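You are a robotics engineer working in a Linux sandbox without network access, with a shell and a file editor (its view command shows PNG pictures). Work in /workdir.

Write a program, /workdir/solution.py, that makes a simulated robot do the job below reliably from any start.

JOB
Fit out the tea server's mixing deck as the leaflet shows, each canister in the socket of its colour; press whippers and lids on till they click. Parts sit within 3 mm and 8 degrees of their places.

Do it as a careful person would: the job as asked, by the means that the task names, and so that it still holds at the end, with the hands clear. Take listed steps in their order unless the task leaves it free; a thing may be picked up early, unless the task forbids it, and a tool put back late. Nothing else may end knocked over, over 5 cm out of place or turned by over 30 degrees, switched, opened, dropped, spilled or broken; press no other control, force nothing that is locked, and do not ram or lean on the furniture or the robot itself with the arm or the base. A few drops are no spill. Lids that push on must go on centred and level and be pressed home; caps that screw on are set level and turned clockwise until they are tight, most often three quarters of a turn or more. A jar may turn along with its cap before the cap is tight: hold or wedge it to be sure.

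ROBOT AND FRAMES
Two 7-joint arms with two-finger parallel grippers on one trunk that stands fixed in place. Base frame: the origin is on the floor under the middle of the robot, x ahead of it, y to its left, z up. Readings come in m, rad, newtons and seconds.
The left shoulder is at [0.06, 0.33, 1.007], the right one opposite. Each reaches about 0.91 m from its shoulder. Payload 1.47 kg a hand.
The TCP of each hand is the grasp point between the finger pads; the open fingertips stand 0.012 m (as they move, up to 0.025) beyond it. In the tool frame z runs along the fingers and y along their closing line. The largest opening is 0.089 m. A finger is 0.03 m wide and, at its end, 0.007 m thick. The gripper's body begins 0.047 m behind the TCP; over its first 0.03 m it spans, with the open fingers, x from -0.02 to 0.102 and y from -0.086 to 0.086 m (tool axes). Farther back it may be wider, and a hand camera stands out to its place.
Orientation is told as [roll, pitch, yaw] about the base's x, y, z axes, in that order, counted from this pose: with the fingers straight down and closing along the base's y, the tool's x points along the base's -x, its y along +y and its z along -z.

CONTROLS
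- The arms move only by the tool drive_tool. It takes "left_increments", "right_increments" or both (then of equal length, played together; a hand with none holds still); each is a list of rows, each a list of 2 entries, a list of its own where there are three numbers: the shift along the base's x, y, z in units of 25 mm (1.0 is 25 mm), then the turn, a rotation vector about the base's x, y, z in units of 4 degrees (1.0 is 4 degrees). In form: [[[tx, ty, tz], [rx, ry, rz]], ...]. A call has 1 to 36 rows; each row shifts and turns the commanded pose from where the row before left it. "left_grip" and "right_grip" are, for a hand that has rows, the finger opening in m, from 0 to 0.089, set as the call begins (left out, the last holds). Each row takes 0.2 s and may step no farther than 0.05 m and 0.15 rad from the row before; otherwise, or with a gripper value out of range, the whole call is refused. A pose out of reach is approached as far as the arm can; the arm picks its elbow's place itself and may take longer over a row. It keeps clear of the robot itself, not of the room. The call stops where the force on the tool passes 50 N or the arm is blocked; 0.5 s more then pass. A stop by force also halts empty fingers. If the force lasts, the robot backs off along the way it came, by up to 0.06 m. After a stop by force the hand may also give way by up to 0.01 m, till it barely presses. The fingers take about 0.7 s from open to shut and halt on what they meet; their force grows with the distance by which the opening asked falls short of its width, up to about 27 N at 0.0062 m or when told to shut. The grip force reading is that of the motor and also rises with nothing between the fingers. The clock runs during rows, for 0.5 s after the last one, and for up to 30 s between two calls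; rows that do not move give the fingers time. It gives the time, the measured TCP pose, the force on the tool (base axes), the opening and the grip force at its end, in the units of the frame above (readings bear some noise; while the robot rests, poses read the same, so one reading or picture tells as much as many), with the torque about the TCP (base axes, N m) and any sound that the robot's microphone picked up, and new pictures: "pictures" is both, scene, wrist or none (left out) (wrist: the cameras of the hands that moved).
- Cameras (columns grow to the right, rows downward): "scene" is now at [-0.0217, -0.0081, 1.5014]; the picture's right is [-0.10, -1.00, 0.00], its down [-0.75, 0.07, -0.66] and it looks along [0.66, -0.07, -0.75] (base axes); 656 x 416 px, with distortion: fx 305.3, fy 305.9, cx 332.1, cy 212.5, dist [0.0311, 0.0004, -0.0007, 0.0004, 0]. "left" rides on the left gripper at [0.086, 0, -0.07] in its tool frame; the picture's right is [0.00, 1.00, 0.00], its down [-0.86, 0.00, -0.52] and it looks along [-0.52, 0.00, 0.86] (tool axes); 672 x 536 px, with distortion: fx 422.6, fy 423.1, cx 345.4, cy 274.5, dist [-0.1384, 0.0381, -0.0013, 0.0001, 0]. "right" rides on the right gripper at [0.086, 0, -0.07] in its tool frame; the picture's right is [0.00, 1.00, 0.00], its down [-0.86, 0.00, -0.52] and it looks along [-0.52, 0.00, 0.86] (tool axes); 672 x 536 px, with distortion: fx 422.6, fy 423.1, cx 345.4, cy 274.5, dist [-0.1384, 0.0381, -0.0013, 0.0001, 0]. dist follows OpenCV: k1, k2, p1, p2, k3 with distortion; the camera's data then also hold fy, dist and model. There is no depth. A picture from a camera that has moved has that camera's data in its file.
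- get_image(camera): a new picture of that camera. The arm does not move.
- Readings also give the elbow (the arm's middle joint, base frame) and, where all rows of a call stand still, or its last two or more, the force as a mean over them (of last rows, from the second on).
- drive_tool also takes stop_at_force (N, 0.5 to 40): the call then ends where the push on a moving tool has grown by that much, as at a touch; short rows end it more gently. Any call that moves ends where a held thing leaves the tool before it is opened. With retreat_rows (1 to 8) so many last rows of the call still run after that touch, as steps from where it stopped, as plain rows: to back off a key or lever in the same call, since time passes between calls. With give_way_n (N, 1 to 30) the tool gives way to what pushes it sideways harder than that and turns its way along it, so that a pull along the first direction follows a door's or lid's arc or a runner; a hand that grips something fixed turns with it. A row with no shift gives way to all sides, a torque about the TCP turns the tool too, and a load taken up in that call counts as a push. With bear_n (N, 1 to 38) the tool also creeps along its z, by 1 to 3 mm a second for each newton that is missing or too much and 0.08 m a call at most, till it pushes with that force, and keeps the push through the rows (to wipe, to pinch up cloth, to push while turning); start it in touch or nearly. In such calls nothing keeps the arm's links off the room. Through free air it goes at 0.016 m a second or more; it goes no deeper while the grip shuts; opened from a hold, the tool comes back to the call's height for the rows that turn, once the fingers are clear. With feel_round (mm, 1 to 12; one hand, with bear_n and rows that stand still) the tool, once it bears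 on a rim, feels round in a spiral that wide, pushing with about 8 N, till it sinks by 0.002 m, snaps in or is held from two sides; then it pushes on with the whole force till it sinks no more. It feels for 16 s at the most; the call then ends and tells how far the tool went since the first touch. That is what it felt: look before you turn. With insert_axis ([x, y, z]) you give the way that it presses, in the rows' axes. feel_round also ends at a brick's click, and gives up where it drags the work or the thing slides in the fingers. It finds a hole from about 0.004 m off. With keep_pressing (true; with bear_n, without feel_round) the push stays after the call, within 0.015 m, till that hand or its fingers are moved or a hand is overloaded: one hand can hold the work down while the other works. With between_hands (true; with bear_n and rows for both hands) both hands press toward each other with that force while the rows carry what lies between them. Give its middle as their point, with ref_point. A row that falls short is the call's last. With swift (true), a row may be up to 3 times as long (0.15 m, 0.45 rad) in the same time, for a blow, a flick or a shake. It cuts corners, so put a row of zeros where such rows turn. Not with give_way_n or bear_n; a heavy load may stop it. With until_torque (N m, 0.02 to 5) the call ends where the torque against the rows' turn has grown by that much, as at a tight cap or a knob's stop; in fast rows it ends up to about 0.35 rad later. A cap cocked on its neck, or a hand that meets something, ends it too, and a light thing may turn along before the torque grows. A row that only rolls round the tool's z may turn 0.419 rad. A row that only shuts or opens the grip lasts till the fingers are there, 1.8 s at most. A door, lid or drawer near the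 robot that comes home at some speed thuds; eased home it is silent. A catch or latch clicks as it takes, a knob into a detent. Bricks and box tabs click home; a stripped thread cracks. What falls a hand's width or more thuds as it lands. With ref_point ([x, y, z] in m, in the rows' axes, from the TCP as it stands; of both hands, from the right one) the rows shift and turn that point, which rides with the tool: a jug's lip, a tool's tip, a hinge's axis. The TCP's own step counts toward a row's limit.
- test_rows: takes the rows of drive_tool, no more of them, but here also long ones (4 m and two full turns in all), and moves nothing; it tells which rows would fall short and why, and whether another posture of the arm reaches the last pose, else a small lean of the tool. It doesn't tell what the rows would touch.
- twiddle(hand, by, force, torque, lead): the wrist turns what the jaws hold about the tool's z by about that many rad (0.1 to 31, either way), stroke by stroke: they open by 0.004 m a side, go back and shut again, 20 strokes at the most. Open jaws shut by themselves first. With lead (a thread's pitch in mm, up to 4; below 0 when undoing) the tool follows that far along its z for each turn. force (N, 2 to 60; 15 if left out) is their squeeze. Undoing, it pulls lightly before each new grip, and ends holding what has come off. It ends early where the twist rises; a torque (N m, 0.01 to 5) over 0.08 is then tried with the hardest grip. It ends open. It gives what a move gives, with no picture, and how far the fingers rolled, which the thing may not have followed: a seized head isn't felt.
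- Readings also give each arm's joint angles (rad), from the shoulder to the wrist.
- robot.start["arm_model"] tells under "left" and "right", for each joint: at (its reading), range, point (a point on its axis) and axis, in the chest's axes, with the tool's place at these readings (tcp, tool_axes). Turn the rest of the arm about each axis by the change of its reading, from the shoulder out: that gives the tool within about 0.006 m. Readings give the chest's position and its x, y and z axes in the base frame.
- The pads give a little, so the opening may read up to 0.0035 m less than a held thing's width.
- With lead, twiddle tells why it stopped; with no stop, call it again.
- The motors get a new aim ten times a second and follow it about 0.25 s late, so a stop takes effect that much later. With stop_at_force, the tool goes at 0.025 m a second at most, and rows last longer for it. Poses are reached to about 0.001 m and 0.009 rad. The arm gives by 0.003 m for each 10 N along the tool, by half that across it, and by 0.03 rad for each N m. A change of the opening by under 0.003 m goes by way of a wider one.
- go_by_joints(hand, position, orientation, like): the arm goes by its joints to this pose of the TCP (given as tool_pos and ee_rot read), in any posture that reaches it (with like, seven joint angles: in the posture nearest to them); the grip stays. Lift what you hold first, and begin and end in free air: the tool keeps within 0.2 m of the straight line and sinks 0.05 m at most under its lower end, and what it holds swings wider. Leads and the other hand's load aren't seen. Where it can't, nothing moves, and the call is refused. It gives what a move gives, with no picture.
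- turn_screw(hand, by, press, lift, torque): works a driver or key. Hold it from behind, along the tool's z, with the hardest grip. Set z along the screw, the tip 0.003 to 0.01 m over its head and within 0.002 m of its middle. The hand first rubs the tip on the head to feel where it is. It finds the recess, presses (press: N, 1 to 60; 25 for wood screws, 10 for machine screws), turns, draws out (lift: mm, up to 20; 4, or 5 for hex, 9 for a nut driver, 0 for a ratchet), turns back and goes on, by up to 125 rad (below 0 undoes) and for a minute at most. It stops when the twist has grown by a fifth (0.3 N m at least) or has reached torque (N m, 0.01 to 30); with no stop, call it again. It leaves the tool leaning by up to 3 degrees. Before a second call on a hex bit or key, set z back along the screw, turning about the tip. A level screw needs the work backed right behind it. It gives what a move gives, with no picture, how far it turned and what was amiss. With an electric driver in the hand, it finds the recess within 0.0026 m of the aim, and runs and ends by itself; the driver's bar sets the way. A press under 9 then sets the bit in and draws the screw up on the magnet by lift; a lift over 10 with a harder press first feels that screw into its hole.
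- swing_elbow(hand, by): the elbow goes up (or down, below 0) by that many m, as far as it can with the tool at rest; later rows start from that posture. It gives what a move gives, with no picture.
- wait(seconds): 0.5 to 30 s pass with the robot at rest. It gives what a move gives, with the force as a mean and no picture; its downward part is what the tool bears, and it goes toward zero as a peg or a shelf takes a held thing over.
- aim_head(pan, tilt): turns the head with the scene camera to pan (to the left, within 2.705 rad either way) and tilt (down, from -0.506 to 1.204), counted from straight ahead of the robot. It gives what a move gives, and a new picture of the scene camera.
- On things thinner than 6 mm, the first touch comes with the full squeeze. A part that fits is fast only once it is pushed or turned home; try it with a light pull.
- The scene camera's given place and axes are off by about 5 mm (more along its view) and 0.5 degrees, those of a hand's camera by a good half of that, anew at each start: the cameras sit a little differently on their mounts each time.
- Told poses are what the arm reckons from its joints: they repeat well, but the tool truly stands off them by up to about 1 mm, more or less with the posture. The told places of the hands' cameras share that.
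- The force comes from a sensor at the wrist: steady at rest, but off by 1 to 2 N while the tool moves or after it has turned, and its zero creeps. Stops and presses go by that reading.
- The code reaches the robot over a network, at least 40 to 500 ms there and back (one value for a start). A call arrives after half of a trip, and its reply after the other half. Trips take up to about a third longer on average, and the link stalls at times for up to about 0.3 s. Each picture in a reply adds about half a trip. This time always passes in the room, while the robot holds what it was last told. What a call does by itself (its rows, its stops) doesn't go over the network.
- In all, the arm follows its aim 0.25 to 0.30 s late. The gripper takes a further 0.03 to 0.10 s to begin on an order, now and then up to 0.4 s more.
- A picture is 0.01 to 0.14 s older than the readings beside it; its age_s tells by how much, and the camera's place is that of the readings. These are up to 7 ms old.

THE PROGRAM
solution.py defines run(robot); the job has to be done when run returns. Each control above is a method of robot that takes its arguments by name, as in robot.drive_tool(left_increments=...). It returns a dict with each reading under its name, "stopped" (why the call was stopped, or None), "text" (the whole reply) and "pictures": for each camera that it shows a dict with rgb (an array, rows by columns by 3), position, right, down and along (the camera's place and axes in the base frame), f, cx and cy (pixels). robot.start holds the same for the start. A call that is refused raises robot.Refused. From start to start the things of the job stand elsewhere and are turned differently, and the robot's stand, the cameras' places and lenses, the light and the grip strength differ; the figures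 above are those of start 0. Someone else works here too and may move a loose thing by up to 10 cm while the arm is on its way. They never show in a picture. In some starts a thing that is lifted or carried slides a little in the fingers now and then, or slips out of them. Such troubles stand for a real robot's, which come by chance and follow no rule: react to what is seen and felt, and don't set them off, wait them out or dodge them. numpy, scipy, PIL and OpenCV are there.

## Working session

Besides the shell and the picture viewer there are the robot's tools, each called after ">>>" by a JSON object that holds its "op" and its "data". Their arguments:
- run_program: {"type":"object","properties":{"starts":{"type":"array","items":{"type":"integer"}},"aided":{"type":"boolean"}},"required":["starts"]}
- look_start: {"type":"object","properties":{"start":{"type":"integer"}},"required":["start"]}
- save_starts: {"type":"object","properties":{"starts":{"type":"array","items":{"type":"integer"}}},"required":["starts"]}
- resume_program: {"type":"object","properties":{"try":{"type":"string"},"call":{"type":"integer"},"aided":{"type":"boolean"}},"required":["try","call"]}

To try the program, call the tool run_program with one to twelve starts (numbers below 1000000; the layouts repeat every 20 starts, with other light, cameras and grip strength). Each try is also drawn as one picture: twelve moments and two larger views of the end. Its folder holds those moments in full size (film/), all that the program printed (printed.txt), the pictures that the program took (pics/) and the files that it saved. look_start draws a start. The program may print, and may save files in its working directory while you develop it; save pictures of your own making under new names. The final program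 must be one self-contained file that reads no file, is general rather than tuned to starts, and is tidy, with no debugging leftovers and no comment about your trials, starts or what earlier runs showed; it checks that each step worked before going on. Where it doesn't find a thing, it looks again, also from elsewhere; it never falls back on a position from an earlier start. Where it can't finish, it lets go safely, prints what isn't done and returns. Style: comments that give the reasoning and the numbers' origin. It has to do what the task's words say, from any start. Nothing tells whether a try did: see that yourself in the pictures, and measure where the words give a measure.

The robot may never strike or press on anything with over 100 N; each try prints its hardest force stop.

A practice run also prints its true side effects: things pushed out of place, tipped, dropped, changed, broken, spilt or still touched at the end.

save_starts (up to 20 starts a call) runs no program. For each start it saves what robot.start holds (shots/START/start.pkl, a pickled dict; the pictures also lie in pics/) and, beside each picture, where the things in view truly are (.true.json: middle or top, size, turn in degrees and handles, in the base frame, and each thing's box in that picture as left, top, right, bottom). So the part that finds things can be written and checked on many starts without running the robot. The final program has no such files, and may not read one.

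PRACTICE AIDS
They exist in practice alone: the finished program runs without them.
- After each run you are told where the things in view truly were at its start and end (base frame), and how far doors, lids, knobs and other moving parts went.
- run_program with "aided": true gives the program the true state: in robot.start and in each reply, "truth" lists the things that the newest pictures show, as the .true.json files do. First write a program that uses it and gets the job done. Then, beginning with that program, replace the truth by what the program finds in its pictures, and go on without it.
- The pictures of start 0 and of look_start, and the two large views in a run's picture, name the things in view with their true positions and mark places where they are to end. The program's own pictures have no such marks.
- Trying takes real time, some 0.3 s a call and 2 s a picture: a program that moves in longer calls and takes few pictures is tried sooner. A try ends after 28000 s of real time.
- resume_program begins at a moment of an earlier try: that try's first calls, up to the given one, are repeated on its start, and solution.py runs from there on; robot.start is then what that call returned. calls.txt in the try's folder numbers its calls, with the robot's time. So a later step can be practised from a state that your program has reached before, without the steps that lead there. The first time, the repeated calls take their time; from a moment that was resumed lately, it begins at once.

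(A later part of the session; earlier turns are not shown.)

View /tmp/a.png

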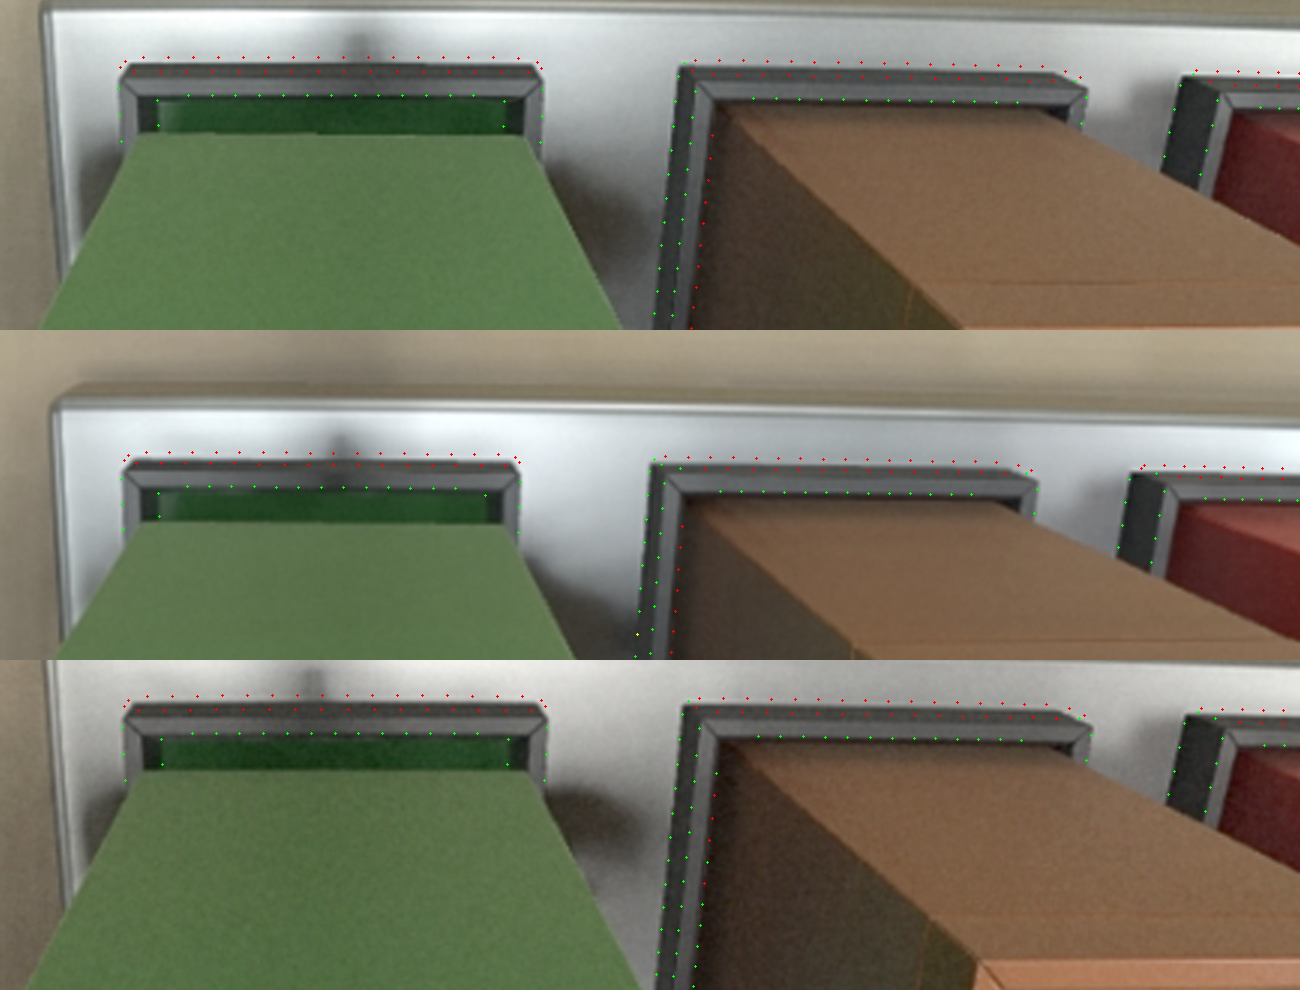

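```bash
cd /workdir; ls; ls dev; wc -l dev/p*.py; cat dev/build.py; cat dev/p1_geometry.py dev/p2_things.py
```

```text
dev
pics
runs
shots
solution.py
start0
tab.py
E.pkl
G.json
G2.json
base.py
build.py
ed.py
kin.py
lk.py
log.txt
old
p1_geometry.py
p2_things.py
p3_view.py
p4_find.py
p5_hand.py
p6_plan.py
p7_job.py
p9_debug.py
rp.py
shapes_fit.py
sm.py
t1.py
t10.py
t11.py
t12.py
t13.py
t14.py
t15.py
t16.py
t17.py
t18.py
t2.py
t3.py
t4.py
t5.py
t6.py
t7.py
t8.py
t9.py
util.py
  244 dev/p1_geometry.py
  145 dev/p2_things.py
  194 dev/p3_view.py
  150 dev/p4_find.py
  156 dev/p5_hand.py
  130 dev/p6_plan.py
  349 dev/p7_job.py
   44 dev/p9_debug.py
 1412 total
import sys,glob,re
final='final' in sys.argv
s=''.join(open(f).read() for f in sorted(glob.glob('/workdir/dev/p[0-8]_*.py')))
if final: s=''.join(l for l in s.splitlines(True) if '#DBG' not in l)
else: s+=open('/workdir/dev/p9_debug.py').read()
open('/workdir/solution.py','w').write(s); compile(s,'solution.py','exec'); print(len(s.splitlines()),'lines')
from dataclasses import dataclass
from functools import cached_property, lru_cache

import numpy as np
import cv2
from scipy.optimize import least_squares
from scipy.spatial.transform import Rotation

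MM = 0.001
X, Y, Z = np.eye(3)


# ---------------------------------------------------------------- poses (4 x 4 matrices)

def shift(x=0.0, y=0.0, z=0.0):
    pose = np.eye(4)
    pose[:3, 3] = x, y, z
    return pose


def turn(axis, degrees):
    pose = np.eye(4)
    pose[:3, :3] = Rotation.from_rotvec(np.radians(degrees) * np.asarray(axis, float)).as_matrix()
    return pose


def inverse(pose):
    back = np.eye(4)
    back[:3, :3] = pose[:3, :3].T
    back[:3, 3] = -pose[:3, :3].T @ pose[:3, 3]
    return back


def apply(pose, points):
    return np.asarray(points) @ pose[:3, :3].T + pose[:3, 3]


def nudged(pose, twist):
    """The pose shifted by twist[:3] and turned about its own origin by twist[3:], in the outer axes."""
    moved = pose.copy()
    moved[:3, :3] = Rotation.from_rotvec(twist[3:]).as_matrix() @ pose[:3, :3]
    moved[:3, 3] += twist[:3]
    return moved


def twist_to(pose, goal):
    """The twist that nudges pose to goal."""
    return np.r_[goal[:3, 3] - pose[:3, 3], Rotation.from_matrix(goal[:3, :3] @ pose[:3, :3].T).as_rotvec()]


def yaw_of(pose):
    return np.degrees(np.arctan2(pose[1, 0], pose[0, 0]))


def lean_of(pose):
    return np.degrees(np.arccos(np.clip(pose[2, 2], -1, 1)))


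def wrapped(degrees, period=360.0):
    return (degrees + period / 2) % period - period / 2


def unit(vectors):
    return vectors / np.maximum(np.linalg.norm(vectors, axis=-1, keepdims=True), 1e-12)


# ---------------------------------------------------------------- shapes

class Solid:
    """A box, or an upright cylinder that fills it, between two corners (mm), with a hollow if given."""

    def __init__(self, low, high, is_round=False, hollow=None):
        low, high = np.minimum(low, high) * MM, np.maximum(low, high) * MM
        self.middle, self.half = (low + high) / 2, (high - low) / 2
        self.is_round, self.hollow = is_round, hollow

    def crossing(self, eye, rays, grow):
        """Where each ray, eye + t * ray, enters and leaves the solid (hollow ignored) grown by grow."""
        start, half = eye - self.middle, self.half + grow
        rays = np.where(np.abs(rays) < 1e-9, 1e-9, rays)
        near, far = (-np.sign(rays) * half - start) / rays, (np.sign(rays) * half - start) / rays
        if not self.is_round:
            return near.max(1), far.min(1)
        a = rays[:, 0] ** 2 + rays[:, 1] ** 2
        b = rays[:, :2] @ start[:2]
        square = b * b - a * (start[:2] @ start[:2] - half[0] ** 2)
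        root = np.sqrt(np.maximum(square, 0))
        leave = np.where(square > 0, np.minimum((root - b) / a, far[:, 2]), -np.inf)
        return np.maximum((-root - b) / a, near[:, 2]), leave

    def first_hit(self, eye, rays, grow):
        enter, leave = self.crossing(eye, rays, grow)
        enter = np.maximum(enter, 0)
        if self.hollow:
            into, out = self.hollow.crossing(eye, rays, -grow)
            enter = np.where((into <= enter) & (enter < out), out, enter)
        return np.where(enter < leave, enter, np.inf)

    def distance(self, points):
        """Signed distance of points from the solid."""
        away = np.abs(points - self.middle)
        if self.is_round:
            away = np.c_[np.hypot(away[:, 0], away[:, 1]) - self.half[0], away[:, 2] - self.half[2]]
        else:
            away = away - self.half
        outside = np.linalg.norm(np.maximum(away, 0), axis=1) + np.minimum(away.max(1), 0)
        return np.maximum(outside, -self.hollow.distance(points)) if self.hollow else outside

    def skeleton(self):
        """Points along the solid's outer edges."""
        if self.is_round:
            angles = np.arange(24) * np.pi / 12
            points = [np.c_[np.cos(angles), np.sin(angles), np.full(24, level)] for level in (-1, 1)]
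        else:
            counts = np.clip(self.half // (3 * MM) + 2, 2, 14).astype(int)
            points = [np.roll([step, a, b], axis) for axis in range(3) for step in np.linspace(-1, 1, counts[axis])
                      for a in (-1, 1) for b in (-1, 1)]
        return self.middle + self.half * np.vstack(points)


def cylinder(radius, z0, z1, x=0.0, y=0.0, hollow=None):
    return Solid([x - radius, y - radius, z0], [x + radius, y + radius, z1], True, hollow)


@dataclass
class Edges:
    """Samples on the edges of a shape."""
    points: np.ndarray
    along: np.ndarray
    weight: np.ndarray
    slack: np.ndarray       # where a rounded crease shows depends on the light, by about this much

    def __getitem__(self, which):
        return Edges(*(column[which] for column in vars(self).values()))

    def __len__(self):
        return len(self.points)


class Shape:
    """Solids, which hide things and are kept clear of, and sample points on the edges that a picture shows.

    Each sample has a place, the edge's direction, the normals of the two faces that meet there and the
    radius that the edge is rounded with. All arguments are in mm.
    """

    def __init__(self, *solids, spacing=2.0):
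        self.solids, self.spacing = list(solids), spacing
        self.edges = np.zeros((0, 13))
        self.walls = np.zeros((0, 4))

    def _add(self, points, along, face1, face2, rounding):
        parts = np.broadcast_arrays(points, along, face1, face2)
        axis = (parts[0] - rounding * (parts[2] + parts[3])) * MM
        self.edges = np.r_[self.edges, np.c_[axis, parts[1], parts[2], parts[3], np.full(len(axis), rounding * MM)]]

    def line(self, start, end, face1, face2, rounding=0.0):
        start, end = np.array(start, float), np.array(end, float)
        length = np.linalg.norm(end - start)
        count = max(1, int(length / self.spacing - 0.3))
        spared = min(0.3, (rounding + 0.5) / length)         # corners blur, so they are left out
        steps = spared + (1 - 2 * spared) * (np.arange(count) + 0.5) / count
        self._add(start + steps[:, None] * (end - start), (end - start) / length, face1, face2, rounding)

    def rim(self, corners, z, side, level, rounding=0.0, closed=True):
        """Edges round an anticlockwise polygon. Its wall faces out (side 1) or in (-1), its flat up (level 1) or down."""
        corners = np.c_[corners, np.full(len(corners), z)]
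        for start, end in list(zip(corners, np.roll(corners, -1, 0)))[:None if closed else -1]:
            self.line(start, end, side * unit(np.cross(end - start, Z)), level * Z, rounding)

    def block(self, x0, x1, y0, y1, z0, z1, rounding=0.0, levels=(1, -1)):
        corners = oblong(x0, x1, y0, y1)
        for level in levels:
            self.rim(corners, z1 if level > 0 else z0, 1, level, rounding)
        for (x, y), (sx, sy) in zip(corners, oblong(-1, 1, -1, 1)):
            self.line([x, y, z0], [x, y, z1], sx * X, sy * Y, rounding)

    def circle(self, radius, z, side, level, rounding=0.0, count=48):
        angles = (np.arange(count) + 0.5) * 2 * np.pi / count
        out = np.c_[np.cos(angles), np.sin(angles), np.zeros(count)]
        self._add(radius * out + z * Z, np.cross(Z, out), side * out, level * Z, rounding)

    def wall(self, radius, z0, z1, x=0.0, y=0.0, count=6):
        """The side of an upright cylinder, whose outline depends on where it is seen from."""
        heights = z0 + (z1 - z0) * (np.arange(count) + 0.5) / count
        self.walls = np.r_[self.walls, np.c_[np.tile([x, y], (count, 1)), heights, np.full(count, radius)] * MM]

    def outline(self, eye):
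        """The edge samples that face eye."""
        axis, along, face1, face2 = (self.edges[:, k:k + 3] for k in (0, 3, 6, 9))
        rounding, to_eye = self.edges[:, 12:], unit(eye - self.edges[:, :3])
        seen1, seen2 = (face1 * to_eye).sum(1) > 0, (face2 * to_eye).sum(1) > 0
        out = np.cross(along, to_eye)
        length, out = np.linalg.norm(out, axis=1), unit(out)        # an edge that points at the eye shows little
        out *= np.where((out * (face1 + face2)).sum(1, keepdims=True) < 0, -1, 1)
        silhouette = seen1 != seen2
        points = axis + rounding * np.where(silhouette[:, None], out, unit(face1 + face2))
        # Creases show less well than silhouettes, and lower edges sink into the thing's own shadow.
        weight = length * np.where(silhouette & (face2[:, 2] > -0.5), 1, 0.5)
        keep = seen1 | seen2
        found = [Edges(points, along, weight, np.where(silhouette, 0, 0.4 * rounding[:, 0]))[keep]]
        flat = np.c_[eye[:2] - self.walls[:, :2], np.zeros(len(self.walls))]
        sine = np.minimum(self.walls[:, 3:] / np.linalg.norm(flat, axis=1, keepdims=True), 1)
        for side in (1, -1):
            out = sine * unit(flat) + side * np.sqrt(1 - sine ** 2) * np.cross(Z, unit(flat))
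            points, count = self.walls[:, :3] + self.walls[:, 3:] * out, len(out)
            found.append(Edges(points, np.tile(Z, (count, 1)), np.ones(count), np.zeros(count))[sine[:, 0] < 0.9])
        return Edges(*(np.concatenate(column) for column in zip(*(vars(edges).values() for edges in found))))

    @cached_property
    def nose(self):
        """The same with only the edges of the spout or chute, which tell which way it is turned."""
        nose = Shape(*self.solids)
        nose.edges = self.edges[self.edges[:, 0] < -30 * MM]
        return nose

    @cached_property
    def skeleton(self):
        return np.vstack([solid.skeleton() for solid in self.solids])

    @cached_property
    def bounds(self):
        return Solid(self.skeleton.min(0) / MM, self.skeleton.max(0) / MM)

    def first_hit(self, pose, eye, rays, grow=0.0):
        eye, rays = apply(inverse(pose), eye), rays @ pose[:3, :3]
        return np.min([solid.first_hit(eye, rays, grow) for solid in self.solids], axis=0)

    def is_near(self, pose, points, margin):
        """Whether any of the points comes nearer than margin."""
        points = apply(inverse(pose), points)
        points = points[(np.abs(points - self.bounds.middle) < self.bounds.half + margin).all(1)]
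        return len(points) > 0 and any(solid.distance(points).min() < margin for solid in self.solids)


def are_apart(movers, obstacles, margin):
    """Whether all movers keep margin from all obstacles; both are lists of (shape, pose)."""
    return not any(shape.is_near(pose, apply(at, other.skeleton), margin)
                   or other.is_near(at, apply(pose, shape.skeleton), margin)
                   for shape, pose in movers for other, at in obstacles)


def oblong(x0, x1, y0, y1):
    return np.array([[x0, y0], [x1, y0], [x1, y1], [x0, y1]], float)


# ---------------------------------------------------------------- the things of the job
# Sizes are in mm, measured by fitting the shapes to close pictures. Each origin is the middle of the
# underside. x points from the bowls to the canisters, so spouts and chutes point along -x.

LANES = (78.0, 0.0, -78.0)      # y of the three stations on the deck
RING_X, SOCKET_X, DECK_TOP = -37.0, 42.0, 20.0


def deck_shape():
    shape = Shape(Solid([-85, -120, 0], [85, 120, DECK_TOP - 1]), spacing=3.5)
    angles = np.radians(np.arange(-7, 8) * 22.5)        # a ring is 14 sides of a 16-gon, open for the spout
    ring = np.c_[np.cos(angles), np.sin(angles)]
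    for y in LANES:
        outer = (SOCKET_X - 33.6, SOCKET_X + 33.6, y - 28.6, y + 28.6)
        inner = (SOCKET_X - 29.7, SOCKET_X + 29.7, y - 24.7, y + 24.7)
        shape.solids += [Solid([outer[0], outer[2], DECK_TOP], [outer[1], outer[3], 29.1],
                               hollow=Solid([inner[0] - 0.6, inner[2] - 0.6, 0], [inner[1] + 0.6, inner[3] + 0.6, 50])),
                         cylinder(31.5, DECK_TOP, 27.4, RING_X, y, hollow=cylinder(28.3, 0, 50, RING_X, y)),
                         cylinder(2, DECK_TOP, 40, RING_X, y)]
        shape.block(*outer, DECK_TOP, 29.1)
        shape.rim(oblong(*inner), 29.1, -1, 1, rounding=3.1)
        shape.rim(oblong(*inner), DECK_TOP, -1, -1)
        for radius, side, rounding in ((32.1, 1, 0.0), (27.75, -1, 2.6)):
            shape.rim(ring * radius + [RING_X, y], 27.4, side, 1, rounding, closed=False)
            shape.rim(ring * radius + [RING_X, y], DECK_TOP, side, -1, closed=False)
    return shape


def bowl_shape():
    shape = Shape(cylinder(26.9, 0, 34.2, hollow=cylinder(24.4, 4.2, 50)), Solid([-44, -7.3, 0], [-25, 7.3, 11.8]))
    shape.circle(26.9, 34.2, 1, 1)
    shape.circle(24.4, 34.2, -1, 1)
    shape.circle(26.9, 0, 1, -1)
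    shape.wall(26.9, 0, 34.2)
    shape.circle(3.75, 4.2, -1, 1, count=12)
    shape.block(-44.7, -23, -8, 8, 0, 12.5, rounding=3.4)
    return shape


def whipper_shape():
    shape = Shape(cylinder(15.9, 0, 1.9), cylinder(6.4, 0, 38.3))
    shape.circle(15.9, 0, 1, -1)
    shape.circle(15.9, 1.9, 1, 1)
    shape.circle(6.4, 38.3, 1, 1, count=24)
    shape.wall(6.4, 6, 38.3, count=12)
    return shape


def funnel_shape():
    shape = Shape(cylinder(26.95, 5.7, 19.8, hollow=cylinder(22.8, -5, 50)),
                  cylinder(23, 0, 5.7, hollow=cylinder(18.9, -5, 50)))
    shape.circle(26.95, 19.8, 1, 1)
    shape.circle(22.8, 19.8, -1, 1)
    shape.circle(26.95, 5.7, 1, -1)
    shape.wall(26.95, 5.7, 19.8, count=4)
    shape.circle(16.85, 0, -1, -1)
    shape.circle(23, 0, 1, -1)
    return shape


def canister_shape():
    shape = Shape(Solid([-29, -24, 0], [29, 24, 80.5], hollow=Solid([-26.1, -21.1, 71.4], [26.1, 21.1, 100])),
                  Solid([-79.4, -8.2, 57.6], [-29, 8.2, 70.8]), spacing=3)
    shape.block(-29, 29, -24, 24, 0, 80.5)
    shape.rim(oblong(-26.1, 26.1, -21.1, 21.1), 80.4, -1, 1)
    shape.rim(oblong(-26.1, 26.1, -21.1, 21.1), 71.4, -1, -1)
    shape.block(-80.2, -25, -9, 9, 56.8, 71.6, rounding=4.7)
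    return shape


def lid_shape():
    shape = Shape(Solid([-28.5, -23.6, 6.3], [28.5, 23.6, 15.9]), Solid([-25, -20, 0], [25, 20, 6.3]))
    shape.block(-28.8, 28.8, -23.9, 23.9, 6, 16.2, rounding=2)
    shape.block(-25, 25, -20, 20, 0, 6, levels=(-1,))
    return shape


@dataclass(eq=False)
class Kind:
    name: str
    shape: Shape
    height: float
    widths: tuple       # between the pads: across y and, for a box, across x
    period: int         # degrees about its z after which it is the same again; 0 for a round thing
    floors: tuple       # heights to which the fingers may reach down on it, best first
    seat: tuple         # x and z of its place on the deck
    lead: float         # how far above its place it can first touch something
    clicks: bool = False
    carrier: "Kind" = None      # what it sits on, if not on the deck


DECK = deck_shape()
# The floors keep the fingers above what the part goes into, or (whipper) inside the bowl.
BOWL = Kind("bowl", bowl_shape(), 34, (54,), 360, (11, 16, 21), (RING_X, 20), 20)
WHIPPER = Kind("whipper", whipper_shape(), 39, (13,), 0, (19, 23, 27), (RING_X, 25), 15, clicks=True)
FUNNEL = Kind("funnel", funnel_shape(), 20, (54,), 0, (7, 9), (RING_X, 48), 6, carrier=BOWL)
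CANISTER = Kind("canister", canister_shape(), 82, (48, 58), 360, (46, 54, 62), (SOCKET_X, 20), 9)
LID = Kind("lid", lid_shape(), 16, (48, 58), 180, (7, 8.5), (SOCKET_X, 96), 6, clicks=True, carrier=CANISTER)
LEAFLET_ORDER = (BOWL, WHIPPER, FUNNEL, CANISTER, LID)


@dataclass(eq=False)
class Part:
    kind: Kind
    pose: np.ndarray
    hue: float = None       # canisters only
    lane: int = None        # set once it is fitted


# In the deck's axes: the board that everything lies on; the same as a solid, with the leaflet behind it.
BOARD = (-185, 165, -360, 360)
SURROUNDS = Shape(Solid([-500, -700, -40], [180, 700, 0]), Solid([180, -260, 0], [330, 300, 250]))


class Bench:
    """What is known to be where."""

    def __init__(self, deck):
        self.deck, self.parts = deck, []

    def move_deck(self, pose):
        for part in self.parts:
            if part.lane is not None:
                part.pose = pose @ inverse(self.deck) @ part.pose
        self.deck = pose

    def things(self, without=None):
        """Shapes and poses of the deck and the parts."""
        return [(DECK, self.deck)] + [(part.kind.shape, part.pose) for part in self.parts if part is not without]

    def obstacles(self, without=None):
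        return self.things(without) + [(SURROUNDS, self.deck)]

    def missing(self, kind):
        return len(LANES) - sum(part.kind is kind for part in self.parts)

    def fitted(self, kind, lane):
        return next((part for part in self.parts if part.kind is kind and part.lane == lane), None)

    def seat(self, kind, lane):
        if kind.carrier:
            return self.fitted(kind.carrier, lane).pose @ shift(z=(kind.seat[1] - kind.carrier.seat[1]) * MM)
        return self.deck @ shift(kind.seat[0] * MM, LANES[lane] * MM, kind.seat[1] * MM)
```

```bash
cd /workdir; cat dev/p3_view.py dev/p4_find.py
```

```text
# ---------------------------------------------------------------- pictures

EDGE_STRENGTH = 5.0     # tone step per px that stands clear of the cameras' grain


class View:
    """One picture, with the camera's pose (x right, y down, z along) and the things that block its sight."""

    def __init__(self, picture, pose, blockers=()):
        self.picture, self.rgb = picture, picture["rgb"]
        self.pose, self.eye, self.blockers = pose, pose[:3, 3], list(blockers)
        self.lens = np.array([[picture["f"], 0, picture["cx"]], [0, picture["fy"], picture["cy"]], [0, 0, 1]])
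        self.distortion = np.array(picture["dist"], float)
        # The root evens out contrast between lit and shaded parts.
        self.tone = cv2.GaussianBlur(np.sqrt(self.rgb.astype(np.float32) + 4) * 16, (0, 0), 0.7)

    @cached_property
    def coarse(self):
        """The same at half the size, for searching in wider steps."""
        told = self.picture
        small = dict(rgb=cv2.resize(self.rgb, None, fx=0.5, fy=0.5, interpolation=cv2.INTER_AREA), dist=told["dist"],
                     f=told["f"] / 2, fy=told["fy"] / 2, cx=told["cx"] / 2 - 0.25, cy=told["cy"] / 2 - 0.25)
        return View(small, self.pose, self.blockers)

    @cached_property
    def ridges(self):
        """For eight directions across an edge: how near each pixel lies to a clear edge (0 to 1)."""
        gx, gy = (cv2.Sobel(self.tone, cv2.CV_32F, *order, scale=1 / 8) for order in ((1, 0), (0, 1)))
        xx, xy, yy = (gx * gx).sum(2), (gx * gy).sum(2), (gy * gy).sum(2)
        maps = []
        for angle in np.arange(8) * np.pi / 8:
            c, s = np.float32(np.cos(angle)), np.float32(np.sin(angle))
            square = np.maximum(c * c * xx + 2 * c * s * xy + s * s * yy, 0)
            slope = np.sqrt(square)
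            ahead, behind = (cv2.warpAffine(slope, np.float32([[1, 0, k * c], [0, 1, k * s]]), slope.shape[::-1])
                             for k in (1, -1))
            crest = (slope >= ahead) & (slope >= behind) & (square > 0.8 * (xx + yy))
            clear = crest * np.clip(slope / EDGE_STRENGTH - 0.4, 0, 1)
            maps.append(np.minimum(3.0 * cv2.GaussianBlur(clear, (0, 0), 1.3), 1))
        return np.array(maps)

    def project(self, points):
        local = (points - self.eye) @ self.pose[:3, :3]
        depth = np.maximum(local[..., 2], 1e-3)
        x, y = np.clip(local[..., 0] / depth, -1.6, 1.6), np.clip(local[..., 1] / depth, -1.6, 1.6)
        k1, k2, p1, p2, k3 = self.distortion
        r2 = x * x + y * y
        gain = 1 + r2 * (k1 + r2 * (k2 + r2 * k3))
        x, y = x * gain + 2 * p1 * x * y + p2 * (r2 + 2 * x * x), y * gain + p1 * (r2 + 2 * y * y) + 2 * p2 * x * y
        return np.stack([self.lens[0, 0] * x + self.lens[0, 2], self.lens[1, 1] * y + self.lens[1, 2]], -1)

    def rays(self, pixels):
        flat = cv2.undistortPoints(np.asarray(pixels, float).reshape(-1, 1, 2), self.lens, self.distortion)[:, 0]
        return unit(np.c_[flat, np.ones(len(flat))] @ self.pose[:3, :3].T)

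    def on_level(self, pixels, z):
        rays = self.rays(pixels)
        return self.eye + rays * (z - self.eye[2]) / np.minimum(rays[:, 2:], -1e-3)

    def inside(self, pixels, margin=4):
        height, width = self.rgb.shape[:2]
        return ((pixels > margin) & (pixels < np.array([width, height]) - 1 - margin)).all(-1)

    @staticmethod
    def sample(image, pixels):
        """The image, interpolated at pixels of any shape (..., 2)."""
        rows = pixels.reshape(len(pixels), -1, 2).astype(np.float32)
        values = cv2.remap(image, rows[..., 0], rows[..., 1], cv2.INTER_LINEAR, borderMode=cv2.BORDER_REPLICATE)
        return values.reshape(pixels.shape[:-1] + image.shape[2:])

    def in_sight(self, points, others=()):
        """Which points lie in the picture with no blocker and none of the others (shape, pose) before them."""
        free = self.inside(self.project(points))
        for shape, pose in self.blockers + list(others):
            free &= shape.first_hit(pose, self.eye, points - self.eye, 0.4 * MM) > 0.985
        return free

    def edges_of(self, shape, pose, others=()):
        """The edge samples of a shape that are in sight, in the shape's axes."""
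        edges = shape.outline(apply(inverse(pose), self.eye))
        placed = apply(pose, edges.points)
        return edges[self.in_sight(placed, others) & (shape.first_hit(pose, self.eye, placed - self.eye, -0.3 * MM) > 1)]

    def across(self, pose, edges):
        """Pixels of edge samples, and unit vectors across the edge there."""
        pixels = self.project(apply(pose, edges.points))
        along = self.project(apply(pose, edges.points + 1e-4 * edges.along)) - pixels
        return pixels, unit(along[:, ::-1] * [1, -1])

    def scale_at(self, points):
        """Pixels per m at these points."""
        return self.lens[0, 0] / np.linalg.norm(points - self.eye, axis=-1)

    def nearest_edge(self, pixels, normals, reach):
        """Offset (px along the normal) and strength of the clearest colour step within reach of each pixel."""
        steps = np.arange(-np.ceil(reach.max()) - 1, np.ceil(reach.max()) + 1.01, 0.5)
        side = normals[:, ::-1] * [1, -1]
        places = (pixels[:, None, None] + steps[None, :, None, None] * normals[:, None, None]
                  + np.array([-1.5, 0, 1.5])[None, None, :, None] * side[:, None, None])
        profile = self.sample(self.tone, places).mean(2)
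        slope = np.linalg.norm(profile[:, 2:] - profile[:, :-2], axis=2)
        before, middle, after = slope[:, :-2], slope[:, 1:-1], slope[:, 2:]
        steps = steps[2:-2]
        out = steps / reach[:, None]
        merit = np.where((middle >= before) & (middle > after) & (np.abs(out) <= 1), middle / (middle + 25), 0)
        best = (merit * np.exp(-0.9 * out ** 2)).argmax(1)
        rows = np.arange(len(best))
        before, middle, after = before[rows, best], middle[rows, best], after[rows, best]
        offset = steps[best] + 0.25 * np.clip((after - before) / np.maximum(2 * middle - before - after, 1e-6), -1, 1)
        return offset, np.where(merit[rows, best] > 0, middle, 0)


@dataclass
class Fit:
    pose: np.ndarray
    share: float    # of the edge samples in sight, how many lie on an edge in the picture
    shown: float    # of the edge samples that face the camera, how many are in sight
    merit: float    # samples on an edge count for the pose, the others against it, hidden ones not at all


def judge(view, shape, pose, others=()):
    """How well the picture bears out a pose."""
    edges = view.edges_of(shape, pose, others)
    if len(edges) < 12:
        return Fit(pose, 0.0, 0.0, 0.0)
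    scale = view.scale_at(apply(pose, edges.points))
    _, strength = view.nearest_edge(*view.across(pose, edges), np.maximum(0.4 * MM * scale, 1.0) + edges.slack * scale)
    share = np.average(np.clip(strength / EDGE_STRENGTH * 2.5 - 0.75, 0, 1), weights=edges.weight)
    return Fit(pose, share, len(edges) / len(shape.outline(apply(inverse(pose), view.eye))), (share - 0.55) * edges.weight.sum())


def refine(view, shape, pose, spread, others=(), reaches=(6, 4, 3, 2, 2), axes=np.eye(3)):
    """Pull a pose onto the picture's edges. spread tells how far it may be off: three shifts, three turns, along axes."""
    anchor, both = pose, np.kron(np.eye(2), axes)
    stiffness = both @ np.diag(np.asarray(spread, float) ** -2) @ both.T
    for reach in reaches:
        edges = view.edges_of(shape, pose, others)
        if len(edges) < 12:
            break
        pixels, normals = view.across(pose, edges)
        slack = edges.slack * view.scale_at(apply(pose, edges.points))
        offset, strength = view.nearest_edge(pixels, normals, reach + slack)
        trust = np.clip(strength / EDGE_STRENGTH - 0.6, 0, 1) * edges.weight / (1 + 2 * slack) ** 2
        slopes = np.stack([((view.project(apply(nudged(pose, step), edges.points)) - pixels) * normals).sum(1) / 1e-5
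                           for step in np.eye(6) * 1e-5], 1)
        twist = np.zeros(6)
        for _ in range(5):
            # Neighbouring samples err together, so each counts as a reading good to 1 px only.
            weight = trust / (1 + ((offset - slopes @ twist) / (0.3 * reach + slack)) ** 2) ** 2
            twist = np.linalg.solve(slopes.T @ (slopes * weight[:, None]) + stiffness,
                                    slopes.T @ (weight * offset) + stiffness @ twist_to(pose, anchor))
        pose = nudged(pose, twist)
    return judge(view, shape, pose, others)


def best_fit(view, shape, starts, spread, others=(), **options):
    return max((refine(view, shape, start, spread, others, **options) for start in starts), key=lambda fit: fit.merit)


def span(reach, step):
    """Values from -reach to reach."""
    return np.arange(-int(reach / step), int(reach / step) + 1) * step


def grid(*ranges):
    """Every combination of the given values (mm), as rows in m."""
    return np.stack(np.meshgrid(*ranges), -1).reshape(-1, len(ranges)) * MM


def search(view, shape, poses, shifts, others=(), most=140):
    """The poses, each with the shift that lays most of its edges on the picture's, best first."""
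    found = []
    height, width = view.rgb.shape[:2]
    for pose in poses:
        edges = view.edges_of(shape, pose, others)
        if len(edges) < 12:
            continue
        stride = 1 + len(edges) // most
        edges = edges[::stride]
        _, normals = view.across(pose, edges)
        direction = np.round(np.arctan2(normals[:, 1], normals[:, 0]) * 8 / np.pi).astype(int) % 8
        pixels = np.round(view.project(apply(pose, edges.points) + shifts[:, None])).astype(int)
        nearness = view.ridges[direction, pixels[..., 1].clip(0, height - 1), pixels[..., 0].clip(0, width - 1)]
        scores = stride * (nearness - 0.35) @ edges.weight       # clutter alone comes to about 0.35
        found.append((scores.max(), shift(*shifts[scores.argmax()]) @ pose))
    return [pose for _, pose in sorted(found, key=lambda entry: -entry[0])]


def told_camera(picture):
    pose = shift(*picture["position"])
    pose[:3, :3] = Rotation.from_matrix(np.c_[picture["right"], picture["down"], picture["along"]]).as_matrix()
    return pose


# ---------------------------------------------------------------- finding things

# How far a resting thing may seem off: the arm's own error, about 1 mm, shows in its height and lean too.
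RESTING = (2 * MM, 2 * MM, 1.2 * MM, 0.008, 0.008, 0.03)
NEUTRAL = (-0.1, 0.18)  # the tint of grey, counted from that of the tan board
# Which tints, log(red / green) and log(blue / green) counted from the board's, a part may show.
TINTS = {
    BOWL: lambda red, blue: (blue > 0.07) & (red < -0.03) & (red > -0.22),
    WHIPPER: lambda red, blue: (blue < -0.2) & (red > -0.12) & (red < -0.35 * blue),
    FUNNEL: lambda red, blue: (blue > 0.3) & (red < -0.22),
    CANISTER: lambda red, blue: ((red < -0.17) & (blue < -0.1)) | ((red > 0.13) & (blue > -0.5)),
    LID: lambda red, blue: (blue > 0.1) & (red < -0.03) & (red > -0.22),
}


class Colours:
    """A picture's tints on a coarse raster. They count from the board's, which takes out the camera's colour cast."""
    STEP = 4

    def __init__(self, view, bench):
        self.view = view
        height, width = view.rgb.shape[:2]
        self.pixels = np.stack(np.meshgrid(np.arange(2, width, self.STEP), np.arange(2, height, self.STEP)), -1)
        self.rays = view.rays(self.pixels)
        logs = np.log(view.sample(cv2.GaussianBlur(view.rgb, (0, 0), 1.2), self.pixels) + 8.0)
        tints = logs[..., [0, 2]] - logs[..., [1]]
        self.unexplained = ~self.covered(view.blockers + bench.things(), 3 * MM)
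        x, y, _ = apply(inverse(bench.deck), view.on_level(self.pixels, bench.deck[2, 3])).T / MM
        x0, x1, y0, y1 = BOARD
        on_board = ((x > x0) & (x < x1) & (y > y0) & (y < y1)).reshape(self.unexplained.shape) & self.unexplained
        self.tints = tints - np.median(tints[on_board if on_board.sum() > 100 else self.unexplained], axis=0)
        self.unexplained &= ((x > x0 - 25) & (x < x1 + 60)).reshape(on_board.shape)     # not floor, not leaflet

    def covered(self, things, grow):
        hits = [shape.first_hit(pose, self.view.eye, self.rays, grow) for shape, pose in things]
        return np.isfinite(np.min(hits, axis=0)).reshape(self.pixels.shape[:2])

    def like(self, kind):
        return TINTS[kind](self.tints[..., 0], self.tints[..., 1])

    def promise(self, alike, blur):
        """How much each place looks like a part: of its colour, and with edges that run more than one way."""
        ridges = np.stack([self.view.sample(ridge, self.pixels / 2) for ridge in self.view.coarse.ridges], -1) * self.unexplained[..., None]
        twice = np.arange(8) * np.pi / 4
        layers = np.dstack([alike & self.unexplained, ridges @ np.c_[np.ones(8), np.cos(twice), np.sin(twice)]])
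        colour, edges, cosine, sine = np.moveaxis(cv2.GaussianBlur(layers.astype(np.float32), (0, 0), blur), -1, 0)
        return colour * np.minimum((edges - np.hypot(cosine, sine)) * blur / 1.0, 1)

    def hue(self, shape, pose):
        """Hue of a thing in degrees: about -13 for red, -46 for brown, -120 for green. Glare pales but doesn't turn it."""
        tints = self.tints[self.covered([(shape, pose)], -1 * MM)]
        if not len(tints):
            return np.nan
        red, blue = np.median(tints, axis=0) - NEUTRAL
        return np.degrees(np.arctan2(blue, red))


def find_deck(view, guess, reach, step, angles, heights):
    """The deck, within reach (mm) of a guess, as a hand's camera shows it."""
    poses = [guess @ shift(z=height * MM) @ turn(Z, angle) for angle in angles for height in heights]
    starts = search(view.coarse, DECK, poses, grid(span(reach, step), span(reach, step), [0]))[:4]
    return best_fit(view, DECK, [guess] + starts, [0.01] * 3 + [0.008, 0.008, 0.03])


def refit(view, shape, pose, others, reach=3.5):
    """The fit of a resting thing whose pose is known to a few mm."""
    steps = span(reach, 0.7)
    return best_fit(view, shape, [pose] + search(view.coarse, shape, [pose], grid(steps, steps, [0]), others), RESTING, others)


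def levelled(pose, z):
    return shift(*pose[:2, 3], z) @ turn(Z, yaw_of(pose))


def fit_held(view, shape, tool, hold, gap):
    """The fit of a part in the fingers. The pads leave it free to slide along them and to pitch, little else."""
    pose, axes = tool @ hold, tool[:3, :3]
    starts = [pose] + search(view.coarse, shape, [pose], grid(span(3, 0.6), span(3, 0.6), [0]) @ axes.T)
    still = best_fit(view, shape, starts, [1 * MM, 1 * MM, 1 * MM, 0.005, 0.005, 0.01], axes=axes, reaches=(5, 4, 3, 2))
    if still.share > 0.85:
        return still
    pad = tool @ shift(z=fingertip(gap) - 8 * MM)
    poses = [pad @ turn(Y, angle) @ inverse(pad) @ pose for angle in span(36, 3)]
    starts = search(view.coarse, shape, poses, grid(span(14, 0.9), span(2, 0.9), 6 + span(12, 1.2)) @ axes.T, most=100)
    slid = best_fit(view, shape, [still.pose] + starts[:8], [2 * MM, 0.5 * MM, 2 * MM, 0.005, 0.05, 0.01], axes=axes)
    note("held", still.share, twist_to(hold, inverse(tool) @ still.pose) * 1e3, slid.share, twist_to(hold, inverse(tool) @ slid.pose) * 1e3)  #DBG
    # Depth is hard to tell from one picture, so a slide is believed only if it fits clearly better.
    return slid if slid.share > still.share + 0.1 and slid.merit > still.merit else still


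def find_near(view, kind, middle, level, others):
    """The best fit of a part that stands on a level near middle."""
    place = shift(middle[0], middle[1], level)
    angles = range(0, kind.period or 1, 30 if kind is BOWL else 8)
    rough = search(view.coarse, kind.shape, [place @ turn(Z, angle) for angle in angles],
                   grid(span(27, 1.5), span(27, 1.5), [0]), others, most=100)
    angles = range(0, 360, 4) if kind is BOWL else span(6 if kind.period else 0, 2)
    starts = [close for pose in rough[:3] for close in search(view, kind.shape, [pose @ turn(Z, angle) for angle in angles],
                                                              grid(span(2.8, 0.7), span(2.8, 0.7), [0]), others, most=300)[:1]]
    return best_fit(view, kind.shape, starts or [place], RESTING, others)


def is_plain(view, kind, fit, others):
    """Whether a fit leaves no doubt about the part's pose; for that a spout or chute has to show too."""
    if kind.period == 360:
        nose = judge(view, kind.shape.nose, fit.pose, others)
        note("nose", nose.share, nose.shown)  #DBG
        if nose.share < 0.62 or nose.shown < 0.25:
            return False
    return fit.share > 0.78 and fit.shown > 0.3


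def find_parts(view, bench):
    """Add the missing parts that the picture shows to the bench: colour tells where to try, edges decide."""
    colours, level = Colours(view, bench), bench.deck[2, 3]
    for kind in (CANISTER, FUNNEL, WHIPPER, BOWL, LID):       # the plainest colours first
        size = kind.widths[0] * MM * view.lens[0, 0] / (view.eye[2] - level) / Colours.STEP
        untried = colours.like(kind)
        for _ in range(8):
            promise = colours.promise(untried, max(0.4 * size, 3))
            if not bench.missing(kind) or promise.max() < 0.1:
                break
            pixel = colours.pixels.reshape(-1, 2)[promise.argmax()]
            middle = view.on_level(pixel, level + 0.6 * kind.height * MM)[0]
            fit = find_near(view, kind, middle, level, bench.things())
            inside = colours.covered([(kind.shape, fit.pose)], -0.5 * MM)
            note("find", kind.name, promise.max(), middle * 1e3, fit.share, fit.shown, colours.like(kind)[inside].sum() / (inside.sum() + 1), fit.pose)  #DBG
            if is_plain(view, kind, fit, bench.things()) and colours.like(kind)[inside].mean() > 0.4:
                bench.parts.append(Part(kind, levelled(fit.pose, level), colours.hue(kind.shape, fit.pose)))
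                colours.unexplained &= ~colours.covered([(kind.shape, fit.pose)], 3 * MM)
            else:
                untried &= np.linalg.norm(colours.pixels - pixel, axis=2) > 25 * MM * view.scale_at(middle)


def calibrate(sightings):
    """The deck's pose and both cameras' mounts that best explain sightings: (which camera, its pose, the deck's pose)."""
    first = levelled(sightings[0][2], sightings[0][2][2, 3])

    def errors(values):
        deck, mounts = nudged(first, values[:6]), values[6:].reshape(2, 6)
        misses = [twist_to(deck, camera @ nudged(np.eye(4), mounts[which]) @ inverse(camera) @ seen) * [1, 1, 1, 0.3, 0.3, 0.5]
                  for which, camera, seen in sightings]
        # A sighting is good to 0.5 mm; a mount is told to 5 mm and 8 mrad; the bench is level to 2 mrad.
        return np.r_[np.concatenate(misses) / (0.5 * MM), (mounts / np.repeat([5 * MM, 0.008], 3)).ravel(), values[3:5] / 0.002]

    values = least_squares(errors, np.zeros(18), x_scale=1e-3, loss="soft_l1").x
    note("calib rms", np.std(errors(values)[:-14]) * 0.5)  #DBG
    return nudged(first, values[:6] * [1, 1, 1, 0, 0, 1]), [nudged(np.eye(4), mount) for mount in values[6:].reshape(2, 6)]
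```

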